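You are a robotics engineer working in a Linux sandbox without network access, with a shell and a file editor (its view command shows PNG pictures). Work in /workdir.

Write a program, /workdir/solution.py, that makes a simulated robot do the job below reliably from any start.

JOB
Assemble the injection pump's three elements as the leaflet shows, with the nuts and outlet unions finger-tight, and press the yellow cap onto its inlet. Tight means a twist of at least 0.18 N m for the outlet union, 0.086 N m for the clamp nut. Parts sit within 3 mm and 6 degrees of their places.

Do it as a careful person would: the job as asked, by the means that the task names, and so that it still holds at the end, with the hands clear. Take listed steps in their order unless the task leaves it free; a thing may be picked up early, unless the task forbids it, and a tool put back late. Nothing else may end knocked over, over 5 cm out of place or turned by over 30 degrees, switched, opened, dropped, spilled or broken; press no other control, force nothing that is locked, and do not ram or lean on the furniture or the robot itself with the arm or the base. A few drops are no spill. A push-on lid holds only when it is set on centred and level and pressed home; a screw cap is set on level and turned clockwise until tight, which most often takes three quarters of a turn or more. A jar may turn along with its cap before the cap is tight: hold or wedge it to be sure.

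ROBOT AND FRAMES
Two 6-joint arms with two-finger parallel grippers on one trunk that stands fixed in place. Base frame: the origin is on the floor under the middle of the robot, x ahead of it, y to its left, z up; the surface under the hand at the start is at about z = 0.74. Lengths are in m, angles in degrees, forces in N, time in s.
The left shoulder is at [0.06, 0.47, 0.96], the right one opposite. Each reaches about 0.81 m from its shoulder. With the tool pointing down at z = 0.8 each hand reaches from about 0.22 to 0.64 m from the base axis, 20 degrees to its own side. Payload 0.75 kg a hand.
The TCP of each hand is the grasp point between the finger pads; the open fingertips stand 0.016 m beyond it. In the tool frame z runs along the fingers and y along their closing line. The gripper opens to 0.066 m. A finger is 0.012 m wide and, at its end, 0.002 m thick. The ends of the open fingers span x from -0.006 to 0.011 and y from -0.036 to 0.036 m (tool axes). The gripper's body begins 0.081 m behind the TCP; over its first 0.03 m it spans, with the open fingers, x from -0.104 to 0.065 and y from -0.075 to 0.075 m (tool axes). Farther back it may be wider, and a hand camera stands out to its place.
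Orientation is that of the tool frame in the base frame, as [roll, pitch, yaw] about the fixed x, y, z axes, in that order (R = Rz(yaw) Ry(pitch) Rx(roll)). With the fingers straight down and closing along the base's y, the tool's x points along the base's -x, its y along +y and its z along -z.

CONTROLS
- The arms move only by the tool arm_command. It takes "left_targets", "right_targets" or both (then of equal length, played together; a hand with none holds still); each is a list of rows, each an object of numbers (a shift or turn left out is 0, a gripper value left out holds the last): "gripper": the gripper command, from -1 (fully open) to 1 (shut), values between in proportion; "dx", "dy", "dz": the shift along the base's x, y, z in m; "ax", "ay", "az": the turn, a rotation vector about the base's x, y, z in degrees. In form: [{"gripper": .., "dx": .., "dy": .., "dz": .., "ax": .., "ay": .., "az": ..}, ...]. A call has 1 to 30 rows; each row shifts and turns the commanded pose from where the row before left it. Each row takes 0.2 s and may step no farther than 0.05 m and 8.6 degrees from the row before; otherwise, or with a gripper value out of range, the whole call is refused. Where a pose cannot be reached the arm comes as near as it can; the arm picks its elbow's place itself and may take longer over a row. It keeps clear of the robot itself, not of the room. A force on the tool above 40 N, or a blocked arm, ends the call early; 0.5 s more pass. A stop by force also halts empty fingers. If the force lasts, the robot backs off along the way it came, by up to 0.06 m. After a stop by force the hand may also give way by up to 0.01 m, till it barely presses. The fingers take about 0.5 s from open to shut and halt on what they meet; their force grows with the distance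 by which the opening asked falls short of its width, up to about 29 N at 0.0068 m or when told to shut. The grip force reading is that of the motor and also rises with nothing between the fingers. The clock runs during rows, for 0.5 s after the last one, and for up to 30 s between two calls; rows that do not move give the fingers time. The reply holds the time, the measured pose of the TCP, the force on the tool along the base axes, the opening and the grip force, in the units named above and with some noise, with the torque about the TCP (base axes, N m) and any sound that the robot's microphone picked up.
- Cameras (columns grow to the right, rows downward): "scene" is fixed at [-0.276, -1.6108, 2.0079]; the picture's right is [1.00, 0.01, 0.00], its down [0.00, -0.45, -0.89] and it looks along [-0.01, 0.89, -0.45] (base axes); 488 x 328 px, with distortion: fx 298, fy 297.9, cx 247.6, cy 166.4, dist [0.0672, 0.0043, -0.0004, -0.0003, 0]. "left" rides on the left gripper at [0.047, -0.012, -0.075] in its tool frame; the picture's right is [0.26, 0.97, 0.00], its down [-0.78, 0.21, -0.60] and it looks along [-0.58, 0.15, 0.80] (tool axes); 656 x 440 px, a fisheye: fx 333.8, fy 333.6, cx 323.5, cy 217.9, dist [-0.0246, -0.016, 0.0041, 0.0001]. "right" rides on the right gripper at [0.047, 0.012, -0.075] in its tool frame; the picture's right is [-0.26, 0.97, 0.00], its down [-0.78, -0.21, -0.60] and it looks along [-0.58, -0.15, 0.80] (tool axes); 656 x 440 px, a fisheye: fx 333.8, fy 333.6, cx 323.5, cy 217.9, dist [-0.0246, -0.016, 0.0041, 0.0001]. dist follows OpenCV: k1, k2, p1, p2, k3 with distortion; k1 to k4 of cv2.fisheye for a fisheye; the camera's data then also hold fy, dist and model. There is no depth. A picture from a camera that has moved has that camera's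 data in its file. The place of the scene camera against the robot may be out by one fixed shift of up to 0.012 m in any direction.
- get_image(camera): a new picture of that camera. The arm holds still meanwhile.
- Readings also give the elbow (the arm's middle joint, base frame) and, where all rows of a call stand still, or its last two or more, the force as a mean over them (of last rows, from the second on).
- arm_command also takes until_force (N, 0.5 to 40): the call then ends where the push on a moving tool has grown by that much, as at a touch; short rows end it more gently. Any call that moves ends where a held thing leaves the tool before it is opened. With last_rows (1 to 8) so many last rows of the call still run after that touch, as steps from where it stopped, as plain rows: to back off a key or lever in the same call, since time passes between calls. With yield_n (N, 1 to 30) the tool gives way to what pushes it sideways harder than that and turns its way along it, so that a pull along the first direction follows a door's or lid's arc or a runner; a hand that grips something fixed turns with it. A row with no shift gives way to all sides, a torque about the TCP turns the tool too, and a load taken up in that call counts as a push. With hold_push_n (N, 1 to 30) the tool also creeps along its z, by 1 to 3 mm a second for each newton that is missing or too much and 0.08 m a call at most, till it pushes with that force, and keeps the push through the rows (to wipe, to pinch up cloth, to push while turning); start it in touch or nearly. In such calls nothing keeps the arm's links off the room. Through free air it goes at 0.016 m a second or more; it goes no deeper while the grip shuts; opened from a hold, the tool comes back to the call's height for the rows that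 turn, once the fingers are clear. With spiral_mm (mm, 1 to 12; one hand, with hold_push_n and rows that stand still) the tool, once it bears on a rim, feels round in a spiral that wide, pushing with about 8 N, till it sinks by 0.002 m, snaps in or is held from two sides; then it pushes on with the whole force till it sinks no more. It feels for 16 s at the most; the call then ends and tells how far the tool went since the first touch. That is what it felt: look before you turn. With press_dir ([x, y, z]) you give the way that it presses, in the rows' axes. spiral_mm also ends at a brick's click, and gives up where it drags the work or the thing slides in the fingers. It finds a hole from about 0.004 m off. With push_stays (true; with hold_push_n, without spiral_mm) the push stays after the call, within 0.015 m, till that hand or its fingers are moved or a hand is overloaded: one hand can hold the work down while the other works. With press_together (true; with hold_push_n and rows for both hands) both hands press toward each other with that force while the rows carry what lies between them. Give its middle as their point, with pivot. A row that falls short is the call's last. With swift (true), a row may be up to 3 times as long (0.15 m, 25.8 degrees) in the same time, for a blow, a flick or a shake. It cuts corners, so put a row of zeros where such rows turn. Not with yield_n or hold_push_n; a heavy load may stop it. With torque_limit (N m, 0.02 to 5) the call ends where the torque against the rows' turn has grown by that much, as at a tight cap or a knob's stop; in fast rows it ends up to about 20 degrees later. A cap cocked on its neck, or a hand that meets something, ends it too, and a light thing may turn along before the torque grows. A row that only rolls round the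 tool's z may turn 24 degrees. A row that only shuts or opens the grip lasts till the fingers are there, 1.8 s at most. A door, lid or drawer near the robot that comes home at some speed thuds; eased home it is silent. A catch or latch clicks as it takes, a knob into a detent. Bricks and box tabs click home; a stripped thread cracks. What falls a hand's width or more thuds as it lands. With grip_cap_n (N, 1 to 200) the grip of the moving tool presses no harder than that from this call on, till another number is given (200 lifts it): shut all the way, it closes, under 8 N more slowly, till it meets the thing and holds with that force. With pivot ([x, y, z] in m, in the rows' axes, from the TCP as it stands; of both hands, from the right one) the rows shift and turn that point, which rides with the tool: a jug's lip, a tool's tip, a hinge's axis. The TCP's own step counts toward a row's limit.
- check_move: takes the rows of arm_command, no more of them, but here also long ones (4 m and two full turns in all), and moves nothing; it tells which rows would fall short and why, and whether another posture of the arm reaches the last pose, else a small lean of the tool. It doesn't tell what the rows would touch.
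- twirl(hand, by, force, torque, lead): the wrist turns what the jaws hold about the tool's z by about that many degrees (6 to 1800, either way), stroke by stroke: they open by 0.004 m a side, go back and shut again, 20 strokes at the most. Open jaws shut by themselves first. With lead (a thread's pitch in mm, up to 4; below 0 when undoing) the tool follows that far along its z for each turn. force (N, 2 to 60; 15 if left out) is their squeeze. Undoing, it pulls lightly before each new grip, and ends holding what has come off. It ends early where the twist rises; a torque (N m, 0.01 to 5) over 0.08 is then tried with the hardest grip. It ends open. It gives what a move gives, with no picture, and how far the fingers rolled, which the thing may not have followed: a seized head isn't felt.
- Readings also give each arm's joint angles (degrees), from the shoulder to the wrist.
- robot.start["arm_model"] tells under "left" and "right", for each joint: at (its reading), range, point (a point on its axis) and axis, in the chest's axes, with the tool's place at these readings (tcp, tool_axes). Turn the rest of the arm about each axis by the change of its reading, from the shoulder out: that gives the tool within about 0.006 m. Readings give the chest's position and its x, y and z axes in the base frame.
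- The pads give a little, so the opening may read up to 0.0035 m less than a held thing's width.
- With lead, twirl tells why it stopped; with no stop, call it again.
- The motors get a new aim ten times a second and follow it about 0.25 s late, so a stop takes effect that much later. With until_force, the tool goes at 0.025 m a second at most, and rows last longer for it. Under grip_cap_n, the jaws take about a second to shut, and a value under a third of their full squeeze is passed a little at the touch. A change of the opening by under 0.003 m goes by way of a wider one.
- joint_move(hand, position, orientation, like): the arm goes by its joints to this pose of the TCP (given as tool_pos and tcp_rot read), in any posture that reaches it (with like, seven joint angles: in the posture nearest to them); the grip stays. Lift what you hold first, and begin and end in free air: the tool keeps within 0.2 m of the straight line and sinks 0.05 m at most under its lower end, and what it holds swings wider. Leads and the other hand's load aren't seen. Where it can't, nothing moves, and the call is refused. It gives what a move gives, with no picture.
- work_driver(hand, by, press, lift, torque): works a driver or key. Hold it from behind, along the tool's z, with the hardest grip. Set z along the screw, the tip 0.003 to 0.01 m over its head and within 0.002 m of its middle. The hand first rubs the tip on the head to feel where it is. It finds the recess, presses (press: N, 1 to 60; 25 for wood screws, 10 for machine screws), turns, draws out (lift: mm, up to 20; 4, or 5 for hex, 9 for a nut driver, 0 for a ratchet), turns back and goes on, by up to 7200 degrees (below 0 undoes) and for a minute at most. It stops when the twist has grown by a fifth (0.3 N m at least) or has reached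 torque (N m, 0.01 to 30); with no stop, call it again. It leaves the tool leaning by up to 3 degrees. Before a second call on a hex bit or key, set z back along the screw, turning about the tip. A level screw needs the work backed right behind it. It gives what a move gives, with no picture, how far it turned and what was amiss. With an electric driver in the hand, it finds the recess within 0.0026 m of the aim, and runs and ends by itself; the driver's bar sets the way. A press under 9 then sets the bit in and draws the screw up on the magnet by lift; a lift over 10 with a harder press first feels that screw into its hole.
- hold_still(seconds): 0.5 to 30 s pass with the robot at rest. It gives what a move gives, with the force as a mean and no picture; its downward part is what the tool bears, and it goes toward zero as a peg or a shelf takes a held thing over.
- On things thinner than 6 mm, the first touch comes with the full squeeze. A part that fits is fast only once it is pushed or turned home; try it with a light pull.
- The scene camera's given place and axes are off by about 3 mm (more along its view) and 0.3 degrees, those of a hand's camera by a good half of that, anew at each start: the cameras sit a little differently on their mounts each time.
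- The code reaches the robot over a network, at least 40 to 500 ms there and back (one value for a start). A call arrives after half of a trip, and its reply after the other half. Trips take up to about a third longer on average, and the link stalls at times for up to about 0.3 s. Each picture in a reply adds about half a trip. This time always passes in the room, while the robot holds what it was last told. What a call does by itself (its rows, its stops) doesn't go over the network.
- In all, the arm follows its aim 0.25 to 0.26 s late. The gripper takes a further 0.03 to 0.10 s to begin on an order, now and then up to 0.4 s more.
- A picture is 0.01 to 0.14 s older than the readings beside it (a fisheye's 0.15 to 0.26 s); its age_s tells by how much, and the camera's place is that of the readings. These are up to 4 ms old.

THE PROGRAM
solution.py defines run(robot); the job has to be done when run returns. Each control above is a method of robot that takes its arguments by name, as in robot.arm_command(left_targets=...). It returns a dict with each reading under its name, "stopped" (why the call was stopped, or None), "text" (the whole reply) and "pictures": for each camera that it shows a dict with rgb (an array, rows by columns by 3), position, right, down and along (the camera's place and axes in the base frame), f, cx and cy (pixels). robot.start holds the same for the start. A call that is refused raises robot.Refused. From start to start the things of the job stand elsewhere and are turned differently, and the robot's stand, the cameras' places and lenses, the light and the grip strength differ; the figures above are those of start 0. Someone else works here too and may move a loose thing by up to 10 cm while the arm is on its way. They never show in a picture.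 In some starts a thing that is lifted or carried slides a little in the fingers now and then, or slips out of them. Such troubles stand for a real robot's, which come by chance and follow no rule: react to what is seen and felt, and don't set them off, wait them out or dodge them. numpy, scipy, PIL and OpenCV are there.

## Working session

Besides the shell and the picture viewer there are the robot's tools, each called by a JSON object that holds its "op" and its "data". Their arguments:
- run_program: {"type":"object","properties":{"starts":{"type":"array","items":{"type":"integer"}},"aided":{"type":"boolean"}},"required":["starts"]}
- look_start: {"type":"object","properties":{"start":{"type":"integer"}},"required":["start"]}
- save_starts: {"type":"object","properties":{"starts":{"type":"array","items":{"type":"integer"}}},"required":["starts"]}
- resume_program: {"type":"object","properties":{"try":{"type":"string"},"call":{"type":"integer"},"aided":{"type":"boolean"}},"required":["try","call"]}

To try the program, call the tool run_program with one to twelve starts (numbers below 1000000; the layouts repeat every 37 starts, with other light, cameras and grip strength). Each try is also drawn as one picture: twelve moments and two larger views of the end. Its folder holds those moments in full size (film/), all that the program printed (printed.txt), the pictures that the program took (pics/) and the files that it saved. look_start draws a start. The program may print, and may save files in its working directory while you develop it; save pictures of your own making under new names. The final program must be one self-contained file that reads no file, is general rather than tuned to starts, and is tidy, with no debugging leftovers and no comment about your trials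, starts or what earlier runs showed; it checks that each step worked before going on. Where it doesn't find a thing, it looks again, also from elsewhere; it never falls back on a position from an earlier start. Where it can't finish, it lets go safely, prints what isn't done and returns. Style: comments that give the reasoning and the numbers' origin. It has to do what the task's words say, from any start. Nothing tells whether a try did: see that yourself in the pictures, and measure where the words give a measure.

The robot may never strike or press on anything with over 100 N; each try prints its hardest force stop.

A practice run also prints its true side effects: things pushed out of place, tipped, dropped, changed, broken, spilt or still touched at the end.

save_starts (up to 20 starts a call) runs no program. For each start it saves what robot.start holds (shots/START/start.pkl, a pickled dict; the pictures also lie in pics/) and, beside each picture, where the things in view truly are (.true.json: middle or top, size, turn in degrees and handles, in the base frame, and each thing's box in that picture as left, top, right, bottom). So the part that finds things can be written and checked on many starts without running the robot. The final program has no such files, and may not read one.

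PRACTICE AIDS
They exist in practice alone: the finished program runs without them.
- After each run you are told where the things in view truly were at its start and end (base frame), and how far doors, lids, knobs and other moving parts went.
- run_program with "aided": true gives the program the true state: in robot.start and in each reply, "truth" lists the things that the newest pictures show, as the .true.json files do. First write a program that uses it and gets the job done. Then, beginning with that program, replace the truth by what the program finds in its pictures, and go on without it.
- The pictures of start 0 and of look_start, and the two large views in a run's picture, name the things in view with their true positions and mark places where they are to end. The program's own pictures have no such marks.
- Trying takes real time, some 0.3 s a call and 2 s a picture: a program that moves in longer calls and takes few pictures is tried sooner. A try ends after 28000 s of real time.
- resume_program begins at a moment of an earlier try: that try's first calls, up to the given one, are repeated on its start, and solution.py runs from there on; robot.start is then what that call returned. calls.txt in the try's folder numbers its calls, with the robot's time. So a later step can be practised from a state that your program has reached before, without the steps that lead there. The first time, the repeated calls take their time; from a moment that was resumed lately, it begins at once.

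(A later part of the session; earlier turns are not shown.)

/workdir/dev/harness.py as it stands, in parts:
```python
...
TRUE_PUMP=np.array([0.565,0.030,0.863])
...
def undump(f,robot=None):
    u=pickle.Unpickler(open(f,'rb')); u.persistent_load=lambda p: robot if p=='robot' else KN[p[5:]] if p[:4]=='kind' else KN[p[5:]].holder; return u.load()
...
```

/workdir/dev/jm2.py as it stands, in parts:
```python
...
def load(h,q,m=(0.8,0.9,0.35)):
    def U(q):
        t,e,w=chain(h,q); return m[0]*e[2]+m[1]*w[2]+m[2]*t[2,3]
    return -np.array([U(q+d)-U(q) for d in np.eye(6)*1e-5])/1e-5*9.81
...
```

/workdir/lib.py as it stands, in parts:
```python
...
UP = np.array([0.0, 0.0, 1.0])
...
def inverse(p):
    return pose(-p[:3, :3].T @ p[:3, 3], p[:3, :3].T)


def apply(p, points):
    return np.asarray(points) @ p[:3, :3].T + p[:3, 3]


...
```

View /workdir/pics/m1.png

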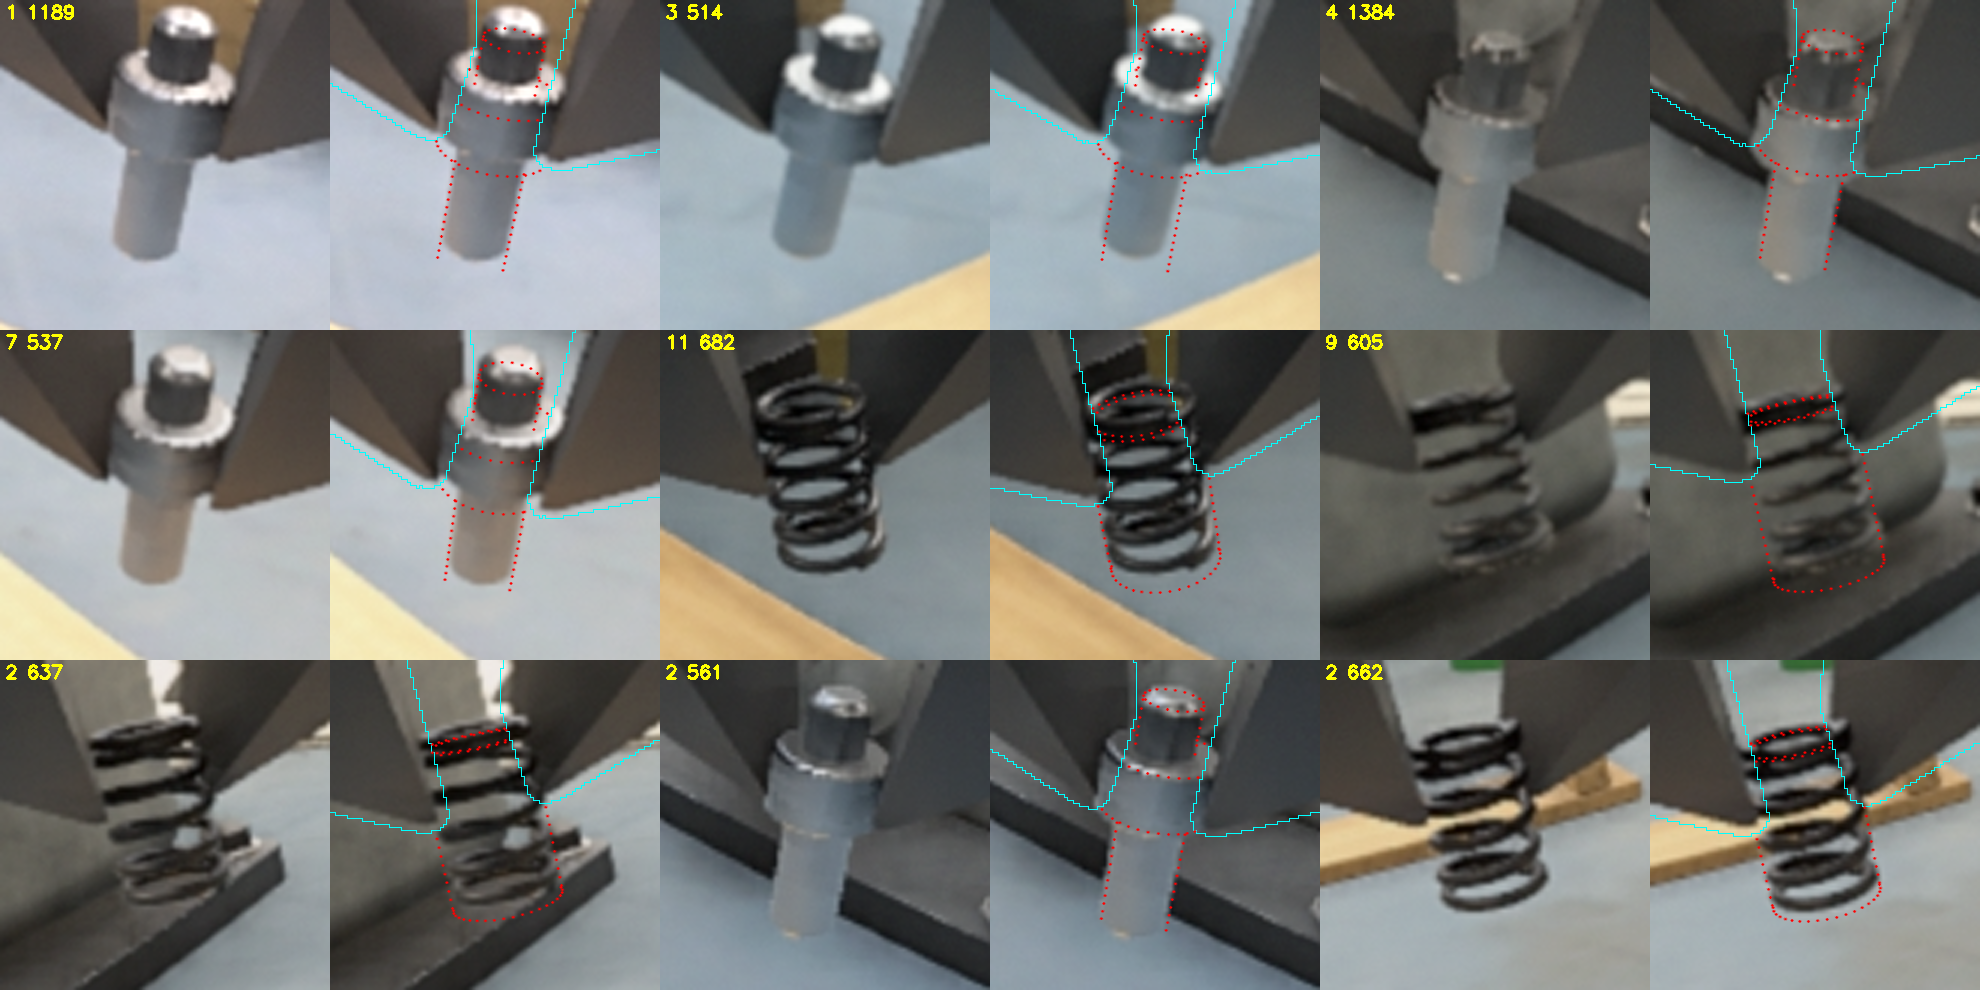

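```bash
cd /workdir; cat > dev/t41.py <<'E'
import sys; sys.path[:0]=['/workdir','/workdir/dev']
from harness import *
import glob
rows=[]
for s in range(1,13):
    prev=None; cnt=0
    for f in sorted(glob.glob(f'runs/038_start{s}/v/*.pkl')):
        d=undump(f); n=int(f[-8:-4])
        if not d['held'] or not d['world']: prev=None; continue
        k=d['held'].kind; pump=d['world'][0]
        T=[t for t in d['truth'] or [] if k.name.split()[-1] in t['name'].split()[-1]]
        if not T: prev=None; continue
        exp=apply(d['tool']@d['held'].pose,k.height/2*UP)
        cs=[apply(pump,np.array(t['centre'])-TRUE_PUMP) for t in T]; i=int(np.argmin([np.linalg.norm(c-exp) for c in cs]))
        if np.linalg.norm(cs[i]-exp)>0.04: prev=None; continue
        loc=apply(inverse(d['tool']),cs[i])*1000; tilt=T[i].get('tilt') or 0
        if prev is not None and prev[0] is k:
            dd=loc-prev[1]; cnt+=1
            if np.linalg.norm(dd)>3.0 or abs(tilt-prev[2])>3: print(s,n,k.name,'moved in tool',dd.round(1),'tilt',prev[2],tilt,'calls',n-prev[3])
        else:
            dd=(d['tool'][:3,:3].T@(cs[i]-exp))*1000
            if np.linalg.norm(dd)>3.5 or tilt>2: print(s,n,k.name,'  first',dd.round(1),'tilt',tilt)
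        prev=(k,loc,tilt,n)
    print('start',s,'pairs',cnt)
E
python3 dev/t41.py; python3 - <<'E'
import sys; sys.path[:0]=['/workdir','/workdir/dev']
from harness import *
d=undump('/workdir/runs/038_start2/v/0083.pkl'); print(d['truth'][:3])
E
```

```text
1 1118 valve seat   first [ 2.3 -0.1 -3.5] tilt 1
1 1194 delivery valve moved in tool [-2.3 -1.  -0.1] tilt 0 8 calls 5
1 1324 delivery spring moved in tool [ 0.4 -1.   0.2] tilt 1 8 calls 5
start 1 pairs 17
2 87 barrel moved in tool [ 2.3 -1.  -1.6] tilt 1 0 calls 4
2 1221 outlet union moved in tool [-0.4 -0.9  0.5] tilt 0 4 calls 11
2 1359 outlet union moved in tool [-0.1 -0.3 -0.5] tilt 1 5 calls 14
start 2 pairs 51
3 84 barrel   first [-3.3  1.4  0.9] tilt 1
3 88 barrel moved in tool [ 2.8 -1.4  0.8] tilt 1 1 calls 4
3 114 barrel   first [-2.6 -0.1  2.4] tilt 0
3 176 clamp plate   first [ 5.1 -0.4  4.2] tilt 20
3 444 valve seat   first [-3.2  1.9  1.1] tilt 1
3 449 valve seat moved in tool [ 3.6 -2.3  0.2] tilt 1 1 calls 5
3 514 delivery valve   first [-3.   2.7  0.1] tilt 3
3 519 delivery valve moved in tool [ 2.4 -2.5  0.5] tilt 3 6 calls 5
3 619 delivery valve   first [-1.7  2.1  0.1] tilt 4
3 623 delivery valve moved in tool [ 2.1 -2.8  0.1] tilt 4 4 calls 4
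3 951 delivery spring moved in tool [ 1.8 -1.5  0.7] tilt 0 17 calls 4
3 1736 dust cap   first [-0.8  0.6 -5.7] tilt 29
3 1741 dust cap moved in tool [-0.3 -0.1  0.6] tilt 29 8 calls 5
start 3 pairs 33
4 169 clamp plate   first [6.1 1.  4.4] tilt 20
4 1389 delivery valve moved in tool [ 1.5 -1.1 -1. ] tilt 1 8 calls 5
4 1515 delivery valve   first [-0.7  1.8  1. ] tilt 3
4 2487 outlet union   first [ 3.6 -0.3 -1.6] tilt 1
start 4 pairs 30
5 84 barrel   first [-0.5  0.3  3. ] tilt 4
5 88 barrel moved in tool [-0.2  0.3 -1.2] tilt 4 0 calls 4
5 1101 delivery valve   first [-0.9  0.8  0.8] tilt 3
start 5 pairs 36
6 1370 delivery valve   first [-0.8 -1.1  0.9] tilt 3
6 1445 delivery spring moved in tool [-0.7 -0.8  0.8] tilt 0 19 calls 4
start 6 pairs 12
7 542 delivery valve moved in tool [-0.8 -1.2 -1.3] tilt 0 8 calls 5
7 1101 outlet union moved in tool [-0.1  0.5 -0.4] tilt 0 4 calls 14
7 1408 outlet union moved in tool [ 1.3 -2.8 -2. ] tilt 2 3 calls 14
start 7 pairs 31
start 8 pairs 36
9 84 barrel   first [-3.9 -0.1  0.1] tilt 1
9 110 barrel   first [-4.4 -0.4  0.6] tilt 2
9 138 barrel   first [-4.3 -0.3  0.2] tilt 0
9 166 clamp plate   first [-3.4 -1.4  0.2] tilt 1
9 305 clamp nut moved in tool [ 1.7 -2.3  2.9] tilt 0 1 calls 3
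9 344 clamp nut moved in tool [-2.6 -1.8 -0.6] tilt 1 1 calls 4
9 605 delivery spring   first [-3.  -0.9 -0.2] tilt 3
9 609 delivery spring moved in tool [2.4 0.7 2.6] tilt 3 16 calls 4
9 716 delivery spring moved in tool [2.6 0.7 2.1] tilt 1 0 calls 5
9 740 delivery spring moved in tool [ 2.6 -0.   2.2] tilt 0 0 calls 4
9 1162 outlet union moved in tool [ 3.6 -0.1  2.5] tilt 0 0 calls 5
9 1367 outlet union moved in tool [3.  0.1 1.7] tilt 1 1 calls 4
9 1545 outlet union moved in tool [ 0.8 -0.9 -1.6] tilt 1 9 calls 14
start 9 pairs 29
10 1664 delivery spring   first [-1.  -0.8  1.7] tilt 4
10 1691 delivery spring moved in tool [1.5 1.5 0.6] tilt 0 11 calls 4
start 10 pairs 14
11 607 delivery valve   first [-0.6 -0.4 -1. ] tilt 3
11 687 delivery spring moved in tool [-0.4 -1.8  0.5] tilt 0 20 calls 5
11 1080 outlet union moved in tool [ 0.1  0.1 -0.8] tilt 1 5 calls 11
start 11 pairs 28
12 84 barrel   first [ 0.5 -1.5  4.1] tilt 2
12 88 barrel moved in tool [-1.   1.9 -3.2] tilt 2 1 calls 4
12 113 barrel moved in tool [-0.4  1.5 -2.7] tilt 1 1 calls 4
12 1847 outlet union moved in tool [ 0.7  0.4 -1.2] tilt 0 5 calls 13
12 2107 outlet union moved in tool [2.2 0.2 4.1] tilt 1 1 calls 4
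12 2144 outlet union moved in tool [ 0.1 -0.9 -2.6] tilt 1 5 calls 14
12 2161 outlet union   first [24.5 -2.2 18.4] tilt 4
12 2180 outlet union moved in tool [-9.8  1.3  2.5] tilt 4 3 calls 15
12 2209 outlet union moved in tool [-1.  -0.3  1.7] tilt 0 5 calls 14
start 12 pairs 45
[{'name': 'flanged barrel', 'centre': [0.648, 0.363, 0.813], 'size': [0.032, 0.057, 0.06], 'yaw': -90.0, 'tilt': 1, 'foot_top_z': [0.783, 0.843]}, {'name': 'valve seat', 'centre': [0.581, 0.358, 0.751], 'size': [0.022, 0.022, 0.022], 'yaw': -121.0, 'tilt': 0, 'foot_top_z': [0.74, 0.762]}, {'name': 'flanged barrel', 'centre': [0.65, 0.305, 0.776], 'size': [0.032, 0.057, 0.06], 'yaw': -90.0, 'tilt': 0, 'foot_top_z': [0.746, 0.806]}]
```

```bash
cd /workdir; ls runs/038_start5 | grep -v ck_; grep -h "inspect" runs/038_start*/notes.txt | awk '{print $9}' | sort -n | awk '{a[NR]=$1} END{print NR; for(i=1;i<=NR;i+=int(NR/30)) printf "%s ", a[i]; print ""}'; for i in 1 2 3 4 5 6 7 8 9 10 11 12; do grep -B3 "TROUBLE.*no longer" runs/038_start$i/notes.txt | grep "inspect \[" | sed "s/^/$i /" | cut -c1-120; done; grep -h "Fnone" /dev/null; head -c 1500 runs/038_start5/printed.txt
```

```text
calls.txt
film
film.png
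log.pkl
notes.txt
pics
printed.txt
solution.py
v
323
longer longer longer 0.0532 0.18 0.33 0.42 0.54 0.58 0.61 0.63 0.65 0.66 0.66 0.67 0.68 0.69 0.69 0.70 0.70 0.71 0.72 0.72 0.73 0.74 0.75 0.75 0.76 0.77 0.78 0.80 0.82 0.86 
1 575 inspect [-0.7 1.5 0.2 0.0 0.0 0.6] 0.0579 138 T--
1 1203 inspect [-0.7 1.5 -0.1 0.0 0.0 0.0] 0.27 61 T[-4.3 1.9 1.3] y-153 t0 z-123
1 1222 inspect [0.7 0.0 0.0 0.0 0.0 0.0] 0.28 60 T[-1.9 -0.8 -4.4] y-153 t0 z-123
1 1241 inspect [-0.6 0.4 -0.1 0.0 0.0 0.0] 0.23 60 T[1.3 -2.5 -4.8] y-153 t0 z-123
1 1260 inspect [1.0 -0.7 -0.1 0.0 0.0 0.0] 0.33 60 T[-1.5 -0.5 -4.5] y-153 t0 z-123
1 1669 inspect [-0.4 -0.7 0.0 0.0 0.0 -2.5] 0.11 191 T[-30.8 -40.5 -14.3] y95 t90 z-130
3 528 inspect [0.3 -1.2 0.0 0.0 0.0 0.0] 0.18 61 T[3.9 -2.9 -7.1] y-126 t79 z-128
3 1827 inspect [-3.3 -1.3 -0.1 0.0 0.0 0.0] 0.39 82 T[-1.2 2.7 3.8] y-148 t25 z-125
3 1910 inspect [1.9 0.3 0.1 0.0 0.0 0.0] 0.35 81 T[-0.7 1.9 3.4] y-148 t25 z-125
3 1993 inspect [-0.2 0.3 -0.1 0.0 0.0 0.0] 0.33 81 T[0.2 1.8 3.6] y-148 t25 z-125
3 2075 inspect [-0.2 1.5 0.2 0.0 0.0 2.9] 0.21 238 T[-3.7 2.2 0.1] y-61 t0 z-123
4 1398 inspect [2.7 -3.7 -0.4 0.0 0.0 0.0] 0.09 60 T[3.2 -1.2 -8.0] y-119 t79 z-128
5 729 inspect [0.3 -0.6 0.0 0.0 0.0 1.6] 0.15 62 T-
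5 889 inspect [-1.9 -4.9 -0.4 0.0 0.0 -0.1] 0.32 37 T-
5 1509 inspect [-1.1 -1.3 -0.3 0.0 0.0 -0.3] 0.14 239 T[58.8 4.9 -16.4] y49 t90 z-130
7 550 inspect [0.6 -0.1 0.0 0.0 0.0 0.0] 0.18 62 T[5.0 -7.8 -7.3] y-146 t79 z-128
7 661 inspect [-0.4 0.0 0.0 0.0 0.0 0.0] 0.40 60 T-
7 678 inspect [0.6 0.5 0.1 0.0 0.0 0.0] 0.37 62 T-
7 695 inspect [0.7 -0.1 0.1 0.0 0.0 0.0] 0.38 62 T-
7 712 inspect [0.9 0.0 0.1 0.0 0.0 0.0] 0.39 60 T-
7 729 inspect [0.5 -0.2 0.1 0.0 0.0 0.0] 0.37 62 T-
7 803 inspect [0.3 0.1 0.2 0.0 0.0 1.3] 0.11 252 T[-20.9 25.7 -16.1] y-157 t90 z-130
9 314 inspect [1.6 -2.4 0.3 0.0 0.0 1.3] 0.37 135 T[-1.3 0.8 0.2] y-2 t0 z-123
9 1633 inspect [0.4 -0.5 0.1 0.0 0.0 0.3] 0.0546 282 T[-33.7 -64.7 -16.3] y-93 t90 z-130
9 1774 inspect [-0.5 -2.1 -0.2 0.0 0.0 -3.2] 0.20 257 T[-0.4 -2.6 0.0] y-63 t0 z-123
11 695 inspect [-0.6 0.9 0.0 0.0 0.0 0.0] 0.14 76 T[-3.7 -11.5 1.7] y-94 t0 z-123
11 737 inspect [0.6 -0.1 0.0 0.0 0.0 0.0] 0.30 76 T[1.8 0.3 -6.4] y-7 t90 z-125
11 756 inspect [-0.9 -0.1 -0.2 0.0 0.0 0.0] 0.32 77 T[4.8 -2.5 -6.6] y-7 t90 z-125
11 1195 inspect [0.9 0.5 0.1 0.0 0.0 0.2] 0.0532 244 T[-58.1 24.5 -14.8] y37 t90 z-130
12 2490 inspect [0.3 -1.1 0.1 0.0 0.0 -0.3] 0.14 260 T[-10.7 -11.4 0.0] y-121 t0 z-123
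barrel at y = 0 mm: stopped in row 14 (left hand): the held thing left the tool; the commanded pose is now the measured one
clamp nut at y = -90 mm: stopped in row 11 (right hand): the held thing left the tool; the commanded pose is now the measured one
clamp nut at y = -90 mm: the clamp nut does not go in
clamp nut at y = -90 mm: the clamp nut does not go in
clamp nut at y = -90 mm: the clamp nut does not go in
clamp nut at y = -90 mm: the clamp nut does not go in
FAILED clamp nut at y = -90 mm Trouble('the clamp nut at y = -90 mm could not be fitted')
clamp nut at y = 90 mm: stopped in row 15 (left hand): the held thing left the tool; the commanded pose is now the measured one
clamp nut at y = 90 mm: the clamp nut is no longer where it was
clamp nut at y = 90 mm: no clamp nut was found
clamp nut at y = 90 mm: the clamp nut is no longer where it was
clamp nut at y = 90 mm: no clamp nut was found
FAILED clamp nut at y = 90 mm Trouble('the clamp nut at y = 90 mm could not be fitted')
outlet union at y = 0 mm: stopped in row 4 (left hand): the force on the tool passed its limit at 40 N (the readings are from after the stop); the commanded pose is now the measured one
outlet union at y = 0 mm: the outlet union does not go in
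outlet union at y = 0 mm: the outlet union is no longer where it was
outlet union at y = 0 mm: stopped in row 12 (left hand): the held thing left the tool; the commanded pose is now the measured one
outlet union at y = 0 mm: no outlet union was found
FAILED 
```

```bash
cd /workdir; cat > dev/t42.py <<'E'
import sys; sys.path[:0]=['/workdir','/workdir/dev']
from harness import *
import glob
def events(run,upto=1e9):
    seen=[]
    for f in sorted(glob.glob(f'runs/{run}/v/*.pkl')):
        d=undump(f); n=int(f[-8:-4])
        if n>upto: break
        for t in d['truth'] or []:
            c=np.array(t['centre'])
            if t['foot_top_z'][0]>0.76 : continue
            m=[e for e in seen if e['name']==t['name'] and np.linalg.norm(e['c']-c)<0.0035]
            if m: m[0]['last']=n
            else: seen.append(dict(name=t['name'],c=c,first=n,last=n,tilt=t.get('tilt'),yaw=t['yaw']))
    return seen
if __name__=='__main__':
  for s in sys.argv[1:]:
    E=events('038_start'+s); print('start',s)
    for e in E:
        if e['first']>80 and not (abs(e['c'][0]-0.37)<0.03 and e['tilt']<3 and abs(e['c'][1])<0.13):
            o=[p for p in E if p['name']==e['name'] and p['last']<e['first']]; o=min(o,key=lambda p:np.linalg.norm(p['c']-e['c'])) if o else None
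            print('  ',e['name'],(e['c']*1000).round(),'tilt',e['tilt'],'seen',e['first'],e['last'],'| before:',o and ((o['c']*1000).round(),o['tilt'],o['last']))
E
python3 dev/t42.py 1 2 3 4 5 6 7 8 9 10 11 12 | cut -c1-170
```

```text
start 1
   delivery valve [379.  24. 753.] tilt 23 seen 1492 1492 | before: (array([374.,  26., 753.]), 0, 1483)
   delivery valve [388.  27. 746.] tilt 79 seen 1498 1660 | before: (array([379.,  24., 753.]), 23, 1492)
   delivery valve [408.  46. 746.] tilt 79 seen 1669 1816 | before: (array([388.,  27., 746.]), 79, 1660)
   outlet union [351. -10. 753.] tilt 90 seen 1669 1828 | before: (array([380.,  25., 769.]), 0, 1492)
start 2
start 3
   clamp plate [ 650. -282.  788.] tilt 20 seen 176 176 | before: (array([ 650., -280.,  759.]), 0, 167)
   clamp plate [673.  -8. 743.] tilt 180 seen 195 2075 | before: (array([ 650., -280.,  759.]), 0, 167)
   delivery valve [391.  13. 746.] tilt 79 seen 528 907 | before: (array([495., 353., 759.]), 0, 507)
   delivery valve [395.   7. 746.] tilt 80 seen 916 1730 | before: (array([391.,  13., 746.]), 79, 907)
   dust cap [386.  17. 752.] tilt 29 seen 923 1730 | before: (array([598., 463., 748.]), 0, 898)
   delivery valve [399.  12. 746.] tilt 80 seen 1736 2060 | before: (array([395.,   7., 746.]), 80, 1730)
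   dust cap [383.  19. 751.] tilt 25 seen 1749 2060 | before: (array([386.,  17., 752.]), 29, 1730)
start 4
   clamp plate [ 649. -282.  788.] tilt 20 seen 169 169 | before: (array([ 650., -280.,  759.]), 0, 161)
   delivery valve [386.  15. 746.] tilt 79 seen 1398 1987 | before: (array([495., 237., 759.]), 0, 1376)
   delivery valve [399. -15. 746.] tilt 79 seen 1996 2623 | before: (array([386.,  15., 746.]), 79, 1987)
start 5
   outlet union [444.  19. 753.] tilt 90 seen 1431 2100 | before: (array([449., -99., 769.]), 0, 1197)
   outlet union [431. 103. 753.] tilt 90 seen 1626 2100 | before: (array([381.,  23., 769.]), 0, 1609)
start 6
start 7
   delivery valve [386.  12. 746.] tilt 79 seen 550 794 | before: (array([495., 237., 759.]), 0, 505)
   delivery valve [378.   4. 746.] tilt 79 seen 803 894 | before: (array([386.,  12., 746.]), 79, 794)
   outlet union [362.  50. 753.] tilt 90 seen 803 894 | before: (array([ 596., -232.,  769.]), 0, 784)
   delivery valve [352.   4. 746.] tilt 79 seen 903 1554 | before: (array([378.,   4., 746.]), 79, 894)
   outlet union [397.  59. 753.] tilt 90 seen 903 1128 | before: (array([362.,  50., 753.]), 90, 894)
   outlet union [399.  62. 753.] tilt 90 seen 1137 1554 | before: (array([397.,  59., 753.]), 90, 1128)
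start 8
   delivery spring [690. 179. 746.] tilt 90 seen 1684 2444 | before: (array([ 487., -197.,  755.]), 0, 1495)
start 9
   delivery spring [641. 136. 746.] tilt 90 seen 621 1965 | before: (array([ 503., -197.,  755.]), 0, 597)
   outlet union [350. -36. 753.] tilt 90 seen 1555 1965 | before: (array([ 544., -275.,  769.]), 0, 1356)
start 10
   flanged barrel [711. 327. 755.] tilt 82 seen 91 1956 | before: (array([650., 363., 776.]), 0, 77)
   clamp nut [639.   8. 748.] tilt 104 seen 943 1522 | before: (array([ 690., -417.,  746.]), 0, 617)
start 11
   delivery spring [355. 111. 746.] tilt 90 seen 724 1634 | before: (array([349., 100., 749.]), 0, 714)
   outlet union [325.  41. 753.] tilt 90 seen 1117 1634 | before: (array([ 382., -121.,  769.]), 0, 762)
start 12
   outlet union [ 573. -208.  780.] tilt 4 seen 2161 2161 | before: (array([ 574., -200.,  769.]), 0, 2153)
   outlet union [ 377. -117.  773.] tilt 5 seen 2209 2209 | before: (array([374.,  17., 769.]), 0, 1959)
```

```bash
cd /workdir; cat > dev/t43.py <<'E'
import sys; sys.path[:0]=['/workdir','/workdir/dev']
from t42 import *
import json
for s in range(1,13):
    E=events('038_start%d'%s); 
    init=[]
    for f in glob.glob(f'shots/{s}/pics/*.true.json'): 
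        j=json.load(open(f)); init+= j if isinstance(j,list) else j.get('things',[])
    print('start',s,len(init))
    for e in E:
        if not any(t['name']==e['name'] and np.linalg.norm(np.array(t.get('centre',t.get('middle')))-e['c'])<0.004 for t in init) and e['first']<=80: print('   new',e['name'],e['c'],e['first'],e['last'])
    for t in init:
        if not any(t['name']==e['name'] and np.linalg.norm(np.array(t.get('centre',t.get('middle')))-e['c'])<0.004 and e['first']<=80 for e in E) and t['foot_top_z'][0]<0.76: print('   unseen',t['name'],t['centre'])
E
ls shots shots/1 shots/1/pics; python3 dev/t43.py | cut -c1-150 | head -80
```

```text
shots:
0
1
10
11
12
13
14
15
16
17
18
19
2
3
4
5
6
7
8
9

shots/1:
pics
start.pkl

shots/1/pics:
000_left.json
000_left.png
000_left.true.json
000_right.json
000_right.png
000_right.true.json
000_scene.json
000_scene.png
000_scene.true.json
start 1 48
   new dust cap [0.54 0.46 0.75] 9 1828
   new clamp nut [ 0.51 -0.4   0.75] 24 363
   new clamp nut [ 0.52 -0.36  0.75] 24 169
   new leaflet [ 0.84 -0.04  0.87] 45 1822
   new insulating tape [ 0.89 -0.4   0.75] 58 1828
start 2 45
   new valve seat [0.58 0.36 0.75] 6 485
   new valve seat [0.69 0.17 0.75] 6 531
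   new dust cap [0.65 0.46 0.75] 9 2122
   new clamp nut [ 0.47 -0.42  0.75] 24 302
   new leaflet [ 0.88 -0.06  0.87] 36 2147
   new insulating tape [ 0.89 -0.4   0.75] 52 1972
start 3 48
   new delivery valve [0.49 0.35 0.76] 6 507
   new delivery valve [0.49 0.24 0.76] 6 612
   new clamp nut [ 0.51 -0.36  0.75] 24 2072
   new leaflet [ 0.84 -0.01  0.87] 36 2057
   new insulating tape [ 0.89 -0.4   0.75] 52 2072
start 4 48
   new clamp nut [ 0.46 -0.43  0.75] 9 190
   new dust cap [0.64 0.44 0.75] 9 2611
   new clamp nut [ 0.56 -0.38  0.75] 24 362
   new leaflet [0.86 0.13 0.87] 36 2651
   new insulating tape [ 0.89 -0.4   0.75] 52 2611
start 5 48
   new clamp nut [ 0.43 -0.39  0.75] 9 314
   new dust cap [0.47 0.42 0.75] 24 2100
   new clamp nut [ 0.6  -0.43  0.75] 43 205
   new insulating tape [ 0.89 -0.4   0.75] 52 2097
   new leaflet [0.88 0.08 0.87] 55 2056
start 6 48
   new clamp nut [ 0.39 -0.32  0.75] 6 357
   new dust cap [0.66 0.42 0.75] 9 1394
   new leaflet [ 0.81 -0.02  0.87] 21 1416
   new clamp nut [ 0.56 -0.31  0.75] 43 160
   new insulating tape [ 0.89 -0.4   0.75] 52 1287
start 7 48
   new clamp nut [ 0.41 -0.33  0.75] 6 302
   new clamp nut [ 0.7  -0.33  0.75] 9 171
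   new dust cap [0.48 0.41 0.75] 12 1529
   new leaflet [0.82 0.12 0.87] 39 1554
   new insulating tape [ 0.89 -0.4   0.75] 52 1354
start 8 48
   new delivery valve [0.49 0.35 0.76] 9 1472
   new clamp nut [ 0.64 -0.43  0.75] 43 205
   new insulating tape [ 0.89 -0.4   0.75] 52 2327
   new leaflet [ 0.81 -0.06  0.87] 52 2444
   new dust cap [0.59 0.32 0.75] 77 2421
start 9 48
   new clamp nut [ 0.47 -0.38  0.75] 6 296
   new dust cap [0.5  0.43 0.75] 36 1941
   new clamp nut [ 0.55 -0.43  0.75] 46 128
   new insulating tape [ 0.89 -0.4   0.75] 52 1853
   new leaflet [ 0.82 -0.03  0.87] 52 1965
start 10 42
   new delivery valve [0.49 0.29 0.76] 6 1636
   new delivery valve [0.49 0.24 0.76] 6 1609
   new delivery spring [ 0.49 -0.3   0.76] 6 1942
   new clamp nut [ 0.69 -0.42  0.75] 21 617
   new clamp nut [ 0.58 -0.44  0.75] 36 828
   new leaflet [ 0.84 -0.04  0.87] 36 1956
   new insulating tape [ 0.89 -0.4   0.75] 52 1815
start 11 48
   new delivery valve [0.49 0.29 0.76] 6 573
   new clamp nut [ 0.65 -0.41  0.75] 9 1649
   new dust cap [0.6  0.44 0.75] 9 1649
   new leaflet [0.86 0.12 0.87] 36 1595
   new insulating tape [ 0.89 -0.4   0.75] 52 1646
start 12 48
   new clamp nut [ 0.42 -0.26  0.75] 9 184
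   new dust cap [0.67 0.43 0.75] 9 2765
   new clamp nut [ 0.43 -0.35  0.75] 24 353
   new leaflet [0.85 0.16 0.87] 36 2749
   new insulating tape [ 0.89 -0.4   0.75] 52 2709
```

```bash
cd /workdir; python3 - <<'E'
import sys; sys.path[:0]=['/workdir','/workdir/dev']
from t42 import *
for s in range(1,13):
    E=events('038_start%d'%s,260)
    import collections
    c=collections.Counter(e['name'] for e in E)
    exp={'dust cap':1,'clamp nut':2,'clamp plate':1,'leaflet':1,'insulating tape':1}
    for k,n in c.items():
        if n!=exp.get(k,3): print(s,k,n,[((e['c']*1000).round().tolist(),e['first'],e['last']) for e in E if e['name']==k])
E
grep -n "cap" runs/038_start8/notes.txt | head -20; sed -n 1,12p runs/038_start8/notes.txt; cat runs/038_start8/calls.txt | sed -n 72,82p | cut -c1-150
```

```text
3 clamp plate 3 [([650.0, -280.0, 759.0], 6, 167), ([650.0, -282.0, 788.0], 176, 176), ([673.0, -8.0, 743.0], 195, 260)]
4 clamp plate 2 [([650.0, -280.0, 759.0], 6, 161), ([649.0, -282.0, 788.0], 169, 169)]
8 outlet union 4 [([594.0, -196.0, 769.0], 6, 216), ([451.0, -139.0, 769.0], 6, 216), ([584.0, -330.0, 769.0], 6, 158), ([380.0, 22.0, 769.0], 177, 216)]
10 flanged barrel 4 [([650.0, 363.0, 776.0], 6, 77), ([650.0, 305.0, 776.0], 6, 165), ([650.0, 247.0, 776.0], 6, 189), ([711.0, 327.0, 755.0], 91, 258)]
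11 outlet union 5 [([581.0, -172.0, 769.0], 6, 258), ([587.0, -275.0, 769.0], 6, 159), ([586.0, -339.0, 769.0], 6, 176), ([383.0, 19.0, 769.0], 176, 258), ([382.0, -121.0, 769.0], 208, 258)]
884:2418 ----- dust cap
886:2418 fetch left dust cap 13.00 15.00 -39.57
73 missing []
73 == ck survey call 73 t 95.60 wall 245
73 ----- barrel at y = -50 mm
73 plan 9.90
74 fetch left barrel 9.90 45.00 0.00
77 inspect [0.6 0.0 -0.1 0.1 0.0 -0.8] 0.65 228 T[0.2 -0.5 -0.9] y-90 t0 z-117
78 hone [1.3 0.0 0.1 0.0 -0.5 0.1]
79 hone [0.5 0.6 -0.4 -0.1 -0.1 0.4]
81 closed 28.70 [-1.0 0.2 0.3 0.2 0.3 -0.3]
84 in hand [2.0 -1.1 -0.2 -1.1 -2.0 0.8] 0.61 320 T[0.0 0.1 -0.6] y-90 t2 z-80
88 in hand [0.5 -0.4 -0.2 -0.2 -0.3 0.2] 0.57 319 T[-0.3 1.1 0.3] y-90 t0 z7
88 pump [-0.2 0.0 0.1 0.0 0.1 0.0] 0.69 343
72 95.6 s joint_move
73 95.7 s get_image
74 124.5 s arm_command
75 129.4 s arm_command
76 130.2 s joint_move
77 130.3 s get_image
78 134.0 s arm_command
79 134.8 s arm_command
80 135.6 s joint_move
81 137.1 s arm_command
82 141.1 s arm_command
```

```bash
cd /workdir; cat > dev/t44.py <<'E'
import sys,re
what=sys.argv[1]; N=int(sys.argv[2])
for s in sys.argv[3:]:
    L=[l.rstrip() for l in open(f'/workdir/runs/{s}/notes.txt')]
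    i=0
    while i<len(L):
        if '-----' in L[i] and what in L[i]:
            j=i+1; f=''
            while j<len(L) and ' ~ ' not in L[j] and '-----' not in L[j]:
                if 'fetch' in L[j]: f=L[j]
                j+=1
            k=j
            while k<len(L) and ' ~ ' in L[k]: k+=1
            if k>j:
                print('##',s[4:],L[i].split('-----')[1],f.split()[2],f.split()[-2:],'n',k-j,'|',L[j].split('~')[1][:60])
                for l in L[max(j,k-N):k+1]: print('    ',re.sub(r'T\[.*?\]','',l)[:90])
            i=k
        else: i+=1
E
python3 dev/t44.py "nut" 5 038_start{1,4,5,6,7,8,9,10,12}
```

```text
## start1  clamp nut at y = -90 mm right ['30.00', '38.76'] n 37 |  8.49 [13.0] [2.0] 7.17 T-
     271 ~ 1.83 [12.9] [2.0] 0.97 T-
     273 ~ 1.62 [12.9] [7.0] 0.57 T-
     275 ~ 1.41 [12.9] [4.0] 0.38 T-
     277 ~ 1.20 [13.0] [6.0] -0.23 T-
     279 ~ 0.99 [13.7] [37.0] -0.0452 T-
     281 !! arm_command None stopped in row 15 (right hand): the held thing left the tool; the 
## start4  clamp nut at y = -90 mm right ['25.00', '38.90'] n 36 |  8.49 [13.1] [7.0] 7.53 T-
     270 ~ 2.03 [13.0] [5.0] 1.21 T-
     272 ~ 1.83 [13.0] [5.0] 1.30 T-
     274 ~ 1.62 [13.1] [7.0] 1.10 T-
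     276 ~ 1.41 [13.2] [6.0] 0.50 T-
     278 ~ 1.20 [12.9] [17.0] 0.92 T-
     280 !! arm_command None stopped in row 15 (right hand): the held thing left the tool; the 
## start5  clamp nut at y = -90 mm right ['25.00', '38.73'] n 1 |  8.49 [0.0] [3.0] 11.56 T-
     224 ~ 8.49 [0.0] [3.0] 11.56 T-
     229 pump [0.1 0.4 1.2 0.1 0.0 0.0] 0.60 586
## start5  clamp nut at y = 90 mm left ['20.00', '-34.98'] n 37 |  8.49 [12.9] [5.0] 10.52 T[0.0 -0.1 6.7] y-4 t0 z20
     638 ~ 1.83 [13.0] [2.0] 2.58  y-125 t0 z14
     640 ~ 1.62 [12.9] [1.0] 3.68  y175 t0 z13
     642 ~ 1.41 [13.0] [3.0] 2.46  y115 t0 z13
     644 ~ 1.20 [13.0] [10.0] 2.99  y55 t0 z13
     646 ~ 0.99 [13.5] [33.0] 2.98  y6 t0 z13
     648 !! arm_command None stopped in row 15 (left hand): the held thing left the tool; the c
## start6  clamp nut at y = -90 mm right ['30.00', '39.48'] n 36 |  8.49 [12.9] [10.0] 9.79 T-
     265 ~ 2.03 [13.0] [10.0] 3.27 T-
     267 ~ 1.83 [12.9] [13.0] 3.08 T-
     269 ~ 1.62 [12.8] [11.0] 2.80 T-
     271 ~ 1.41 [12.9] [12.0] 1.79 T-
     273 ~ 1.20 [12.9] [8.0] 3.09 T-
     275 !! arm_command None stopped in row 15 (right hand): the held thing left the tool; the 
## start7  clamp nut at y = -90 mm right ['30.00', '39.14'] n 41 |  8.49 [12.9] [4.0] 7.49 T-
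     280 ~ 0.99 [14.4] [10.0] 1.53 T-
     282 ~ 0.78 [14.4] [14.0] 0.41 T-
     284 ~ 0.58 [14.7] [27.0] -0.93 T-
     288 ~ 0.37 [14.3 13.3 14.9] [0.0 40.0 29.0] -1.04 T-
     292 ~ 0.16 [14.2 13.3 14.6] [-3.0 34.0 28.0] -1.25 T-
     297 pump [-0.6 -0.7 1.4 0.0 0.0 -0.1] 0.62 724
## start7  clamp nut at y = 90 mm left ['20.00', '-34.73'] n 41 |  8.49 [12.8] [5.0] 7.93 T[-0.2 0.2 5.9] y175 t0 z20
     410 ~ 0.99 [14.1] [36.0] -0.33  y-111 t0 z13
     412 ~ 0.78 [14.1] [32.0] -0.72  y-111 t0 z13
     414 ~ 0.58 [14.1] [38.0] -0.46  y-112 t0 z13
     418 ~ 0.37 [15.2 13.5 14.2] [16.0 -9.0 37.0] -0.85  y-112 t0 z13
     422 ~ 0.16 [15.0 13.6 14.2] [14.0 -3.0 36.0] -0.43  y-112 t0 z13
     427 pump [0.3 -0.2 0.7 0.0 0.0 0.0] 0.65 528
## start8  clamp nut at y = -90 mm right ['30.00', '39.01'] n 37 |  8.49 [13.1] [9.0] 8.71 T-
     287 ~ 1.83 [13.1] [12.0] 1.52 T-
     289 ~ 1.62 [13.0] [9.0] 1.84 T-
     291 ~ 1.41 [13.0] [7.0] 1.54 T-
     293 ~ 1.20 [13.0] [5.0] 1.75 T-
     295 ~ 0.99 [5.2] [15.0] 5.33 T-
     296 !! joint_move None stopped (right hand): the held thing left the tool; the commanded p
## start9  clamp nut at y = -90 mm right ['25.00', '38.69'] n 41 |  8.49 [13.3] [6.0] 7.81 T-
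     274 ~ 0.99 [14.3] [-7.0] 0.69 T-
     276 ~ 0.78 [14.4] [-1.0] 0.44 T-
     278 ~ 0.58 [14.3] [-4.0] 0.86 T-
     282 ~ 0.37 [13.5 14.8 14.5] [18.0 12.0 2.0] 0.22 T-
     286 ~ 0.16 [13.3 15.2 15.0] [27.0 13.0 5.0] -1.29 T-
     291 pump [-1.2 -1.7 0.8 -0.1 0.0 0.1] 0.65 735
## start9  clamp nut at y = 90 mm left ['20.00', '-34.84'] n 41 |  8.49 [13.2] [5.0] 7.00 T[0.9 -0.7 7.5] y-65 t0 z20
     426 ~ 0.99 [14.9] [26.0] -0.48  y15 t0 z13
     428 ~ 0.78 [14.7] [21.0] -0.0493  y15 t0 z13
     430 ~ 0.58 [14.7] [21.0] -0.36  y15 t0 z13
     434 ~ 0.37 [15.1 13.2 14.6] [5.0 7.0 24.0] -1.21  y14 t0 z13
     438 ~ 0.16 [15.2 13.3 14.6] [1.0 6.0 28.0] -0.99  y14 t0 z13
     443 pump [-0.9 0.5 -1.2 0.0 0.0 -0.2] 0.67 474
## start10  clamp nut at y = -90 mm right ['30.00', '38.88'] n 37 |  8.49 [12.8] [8.0] 7.91 T-
     728 ~ 1.83 [12.8] [7.0] 1.61 T-
     730 ~ 1.62 [12.8] [7.0] 1.94 T-
     732 ~ 1.41 [12.8] [5.0] 1.26 T-
     734 ~ 1.20 [12.8] [13.0] 0.80 T-
     736 ~ 0.99 [7.1] [29.0] 5.81 T-
     741 pump [-0.5 -0.8 1.0 -0.2 0.0 0.1] 0.61 440
## start12  clamp nut at y = -90 mm right ['30.00', '38.63'] n 36 |  8.49 [13.1] [9.0] 8.13 T-
     261 ~ 2.03 [13.1] [9.0] 1.80 T-
     263 ~ 1.83 [13.1] [5.0] 2.21 T-
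     265 ~ 1.62 [13.1] [5.0] 1.72 T-
     267 ~ 1.41 [13.1] [9.0] 1.62 T-
     269 ~ 1.20 [13.1] [10.0] 1.43 T-
     271 !! arm_command None stopped in row 15 (right hand): the held thing left the tool; the 
```

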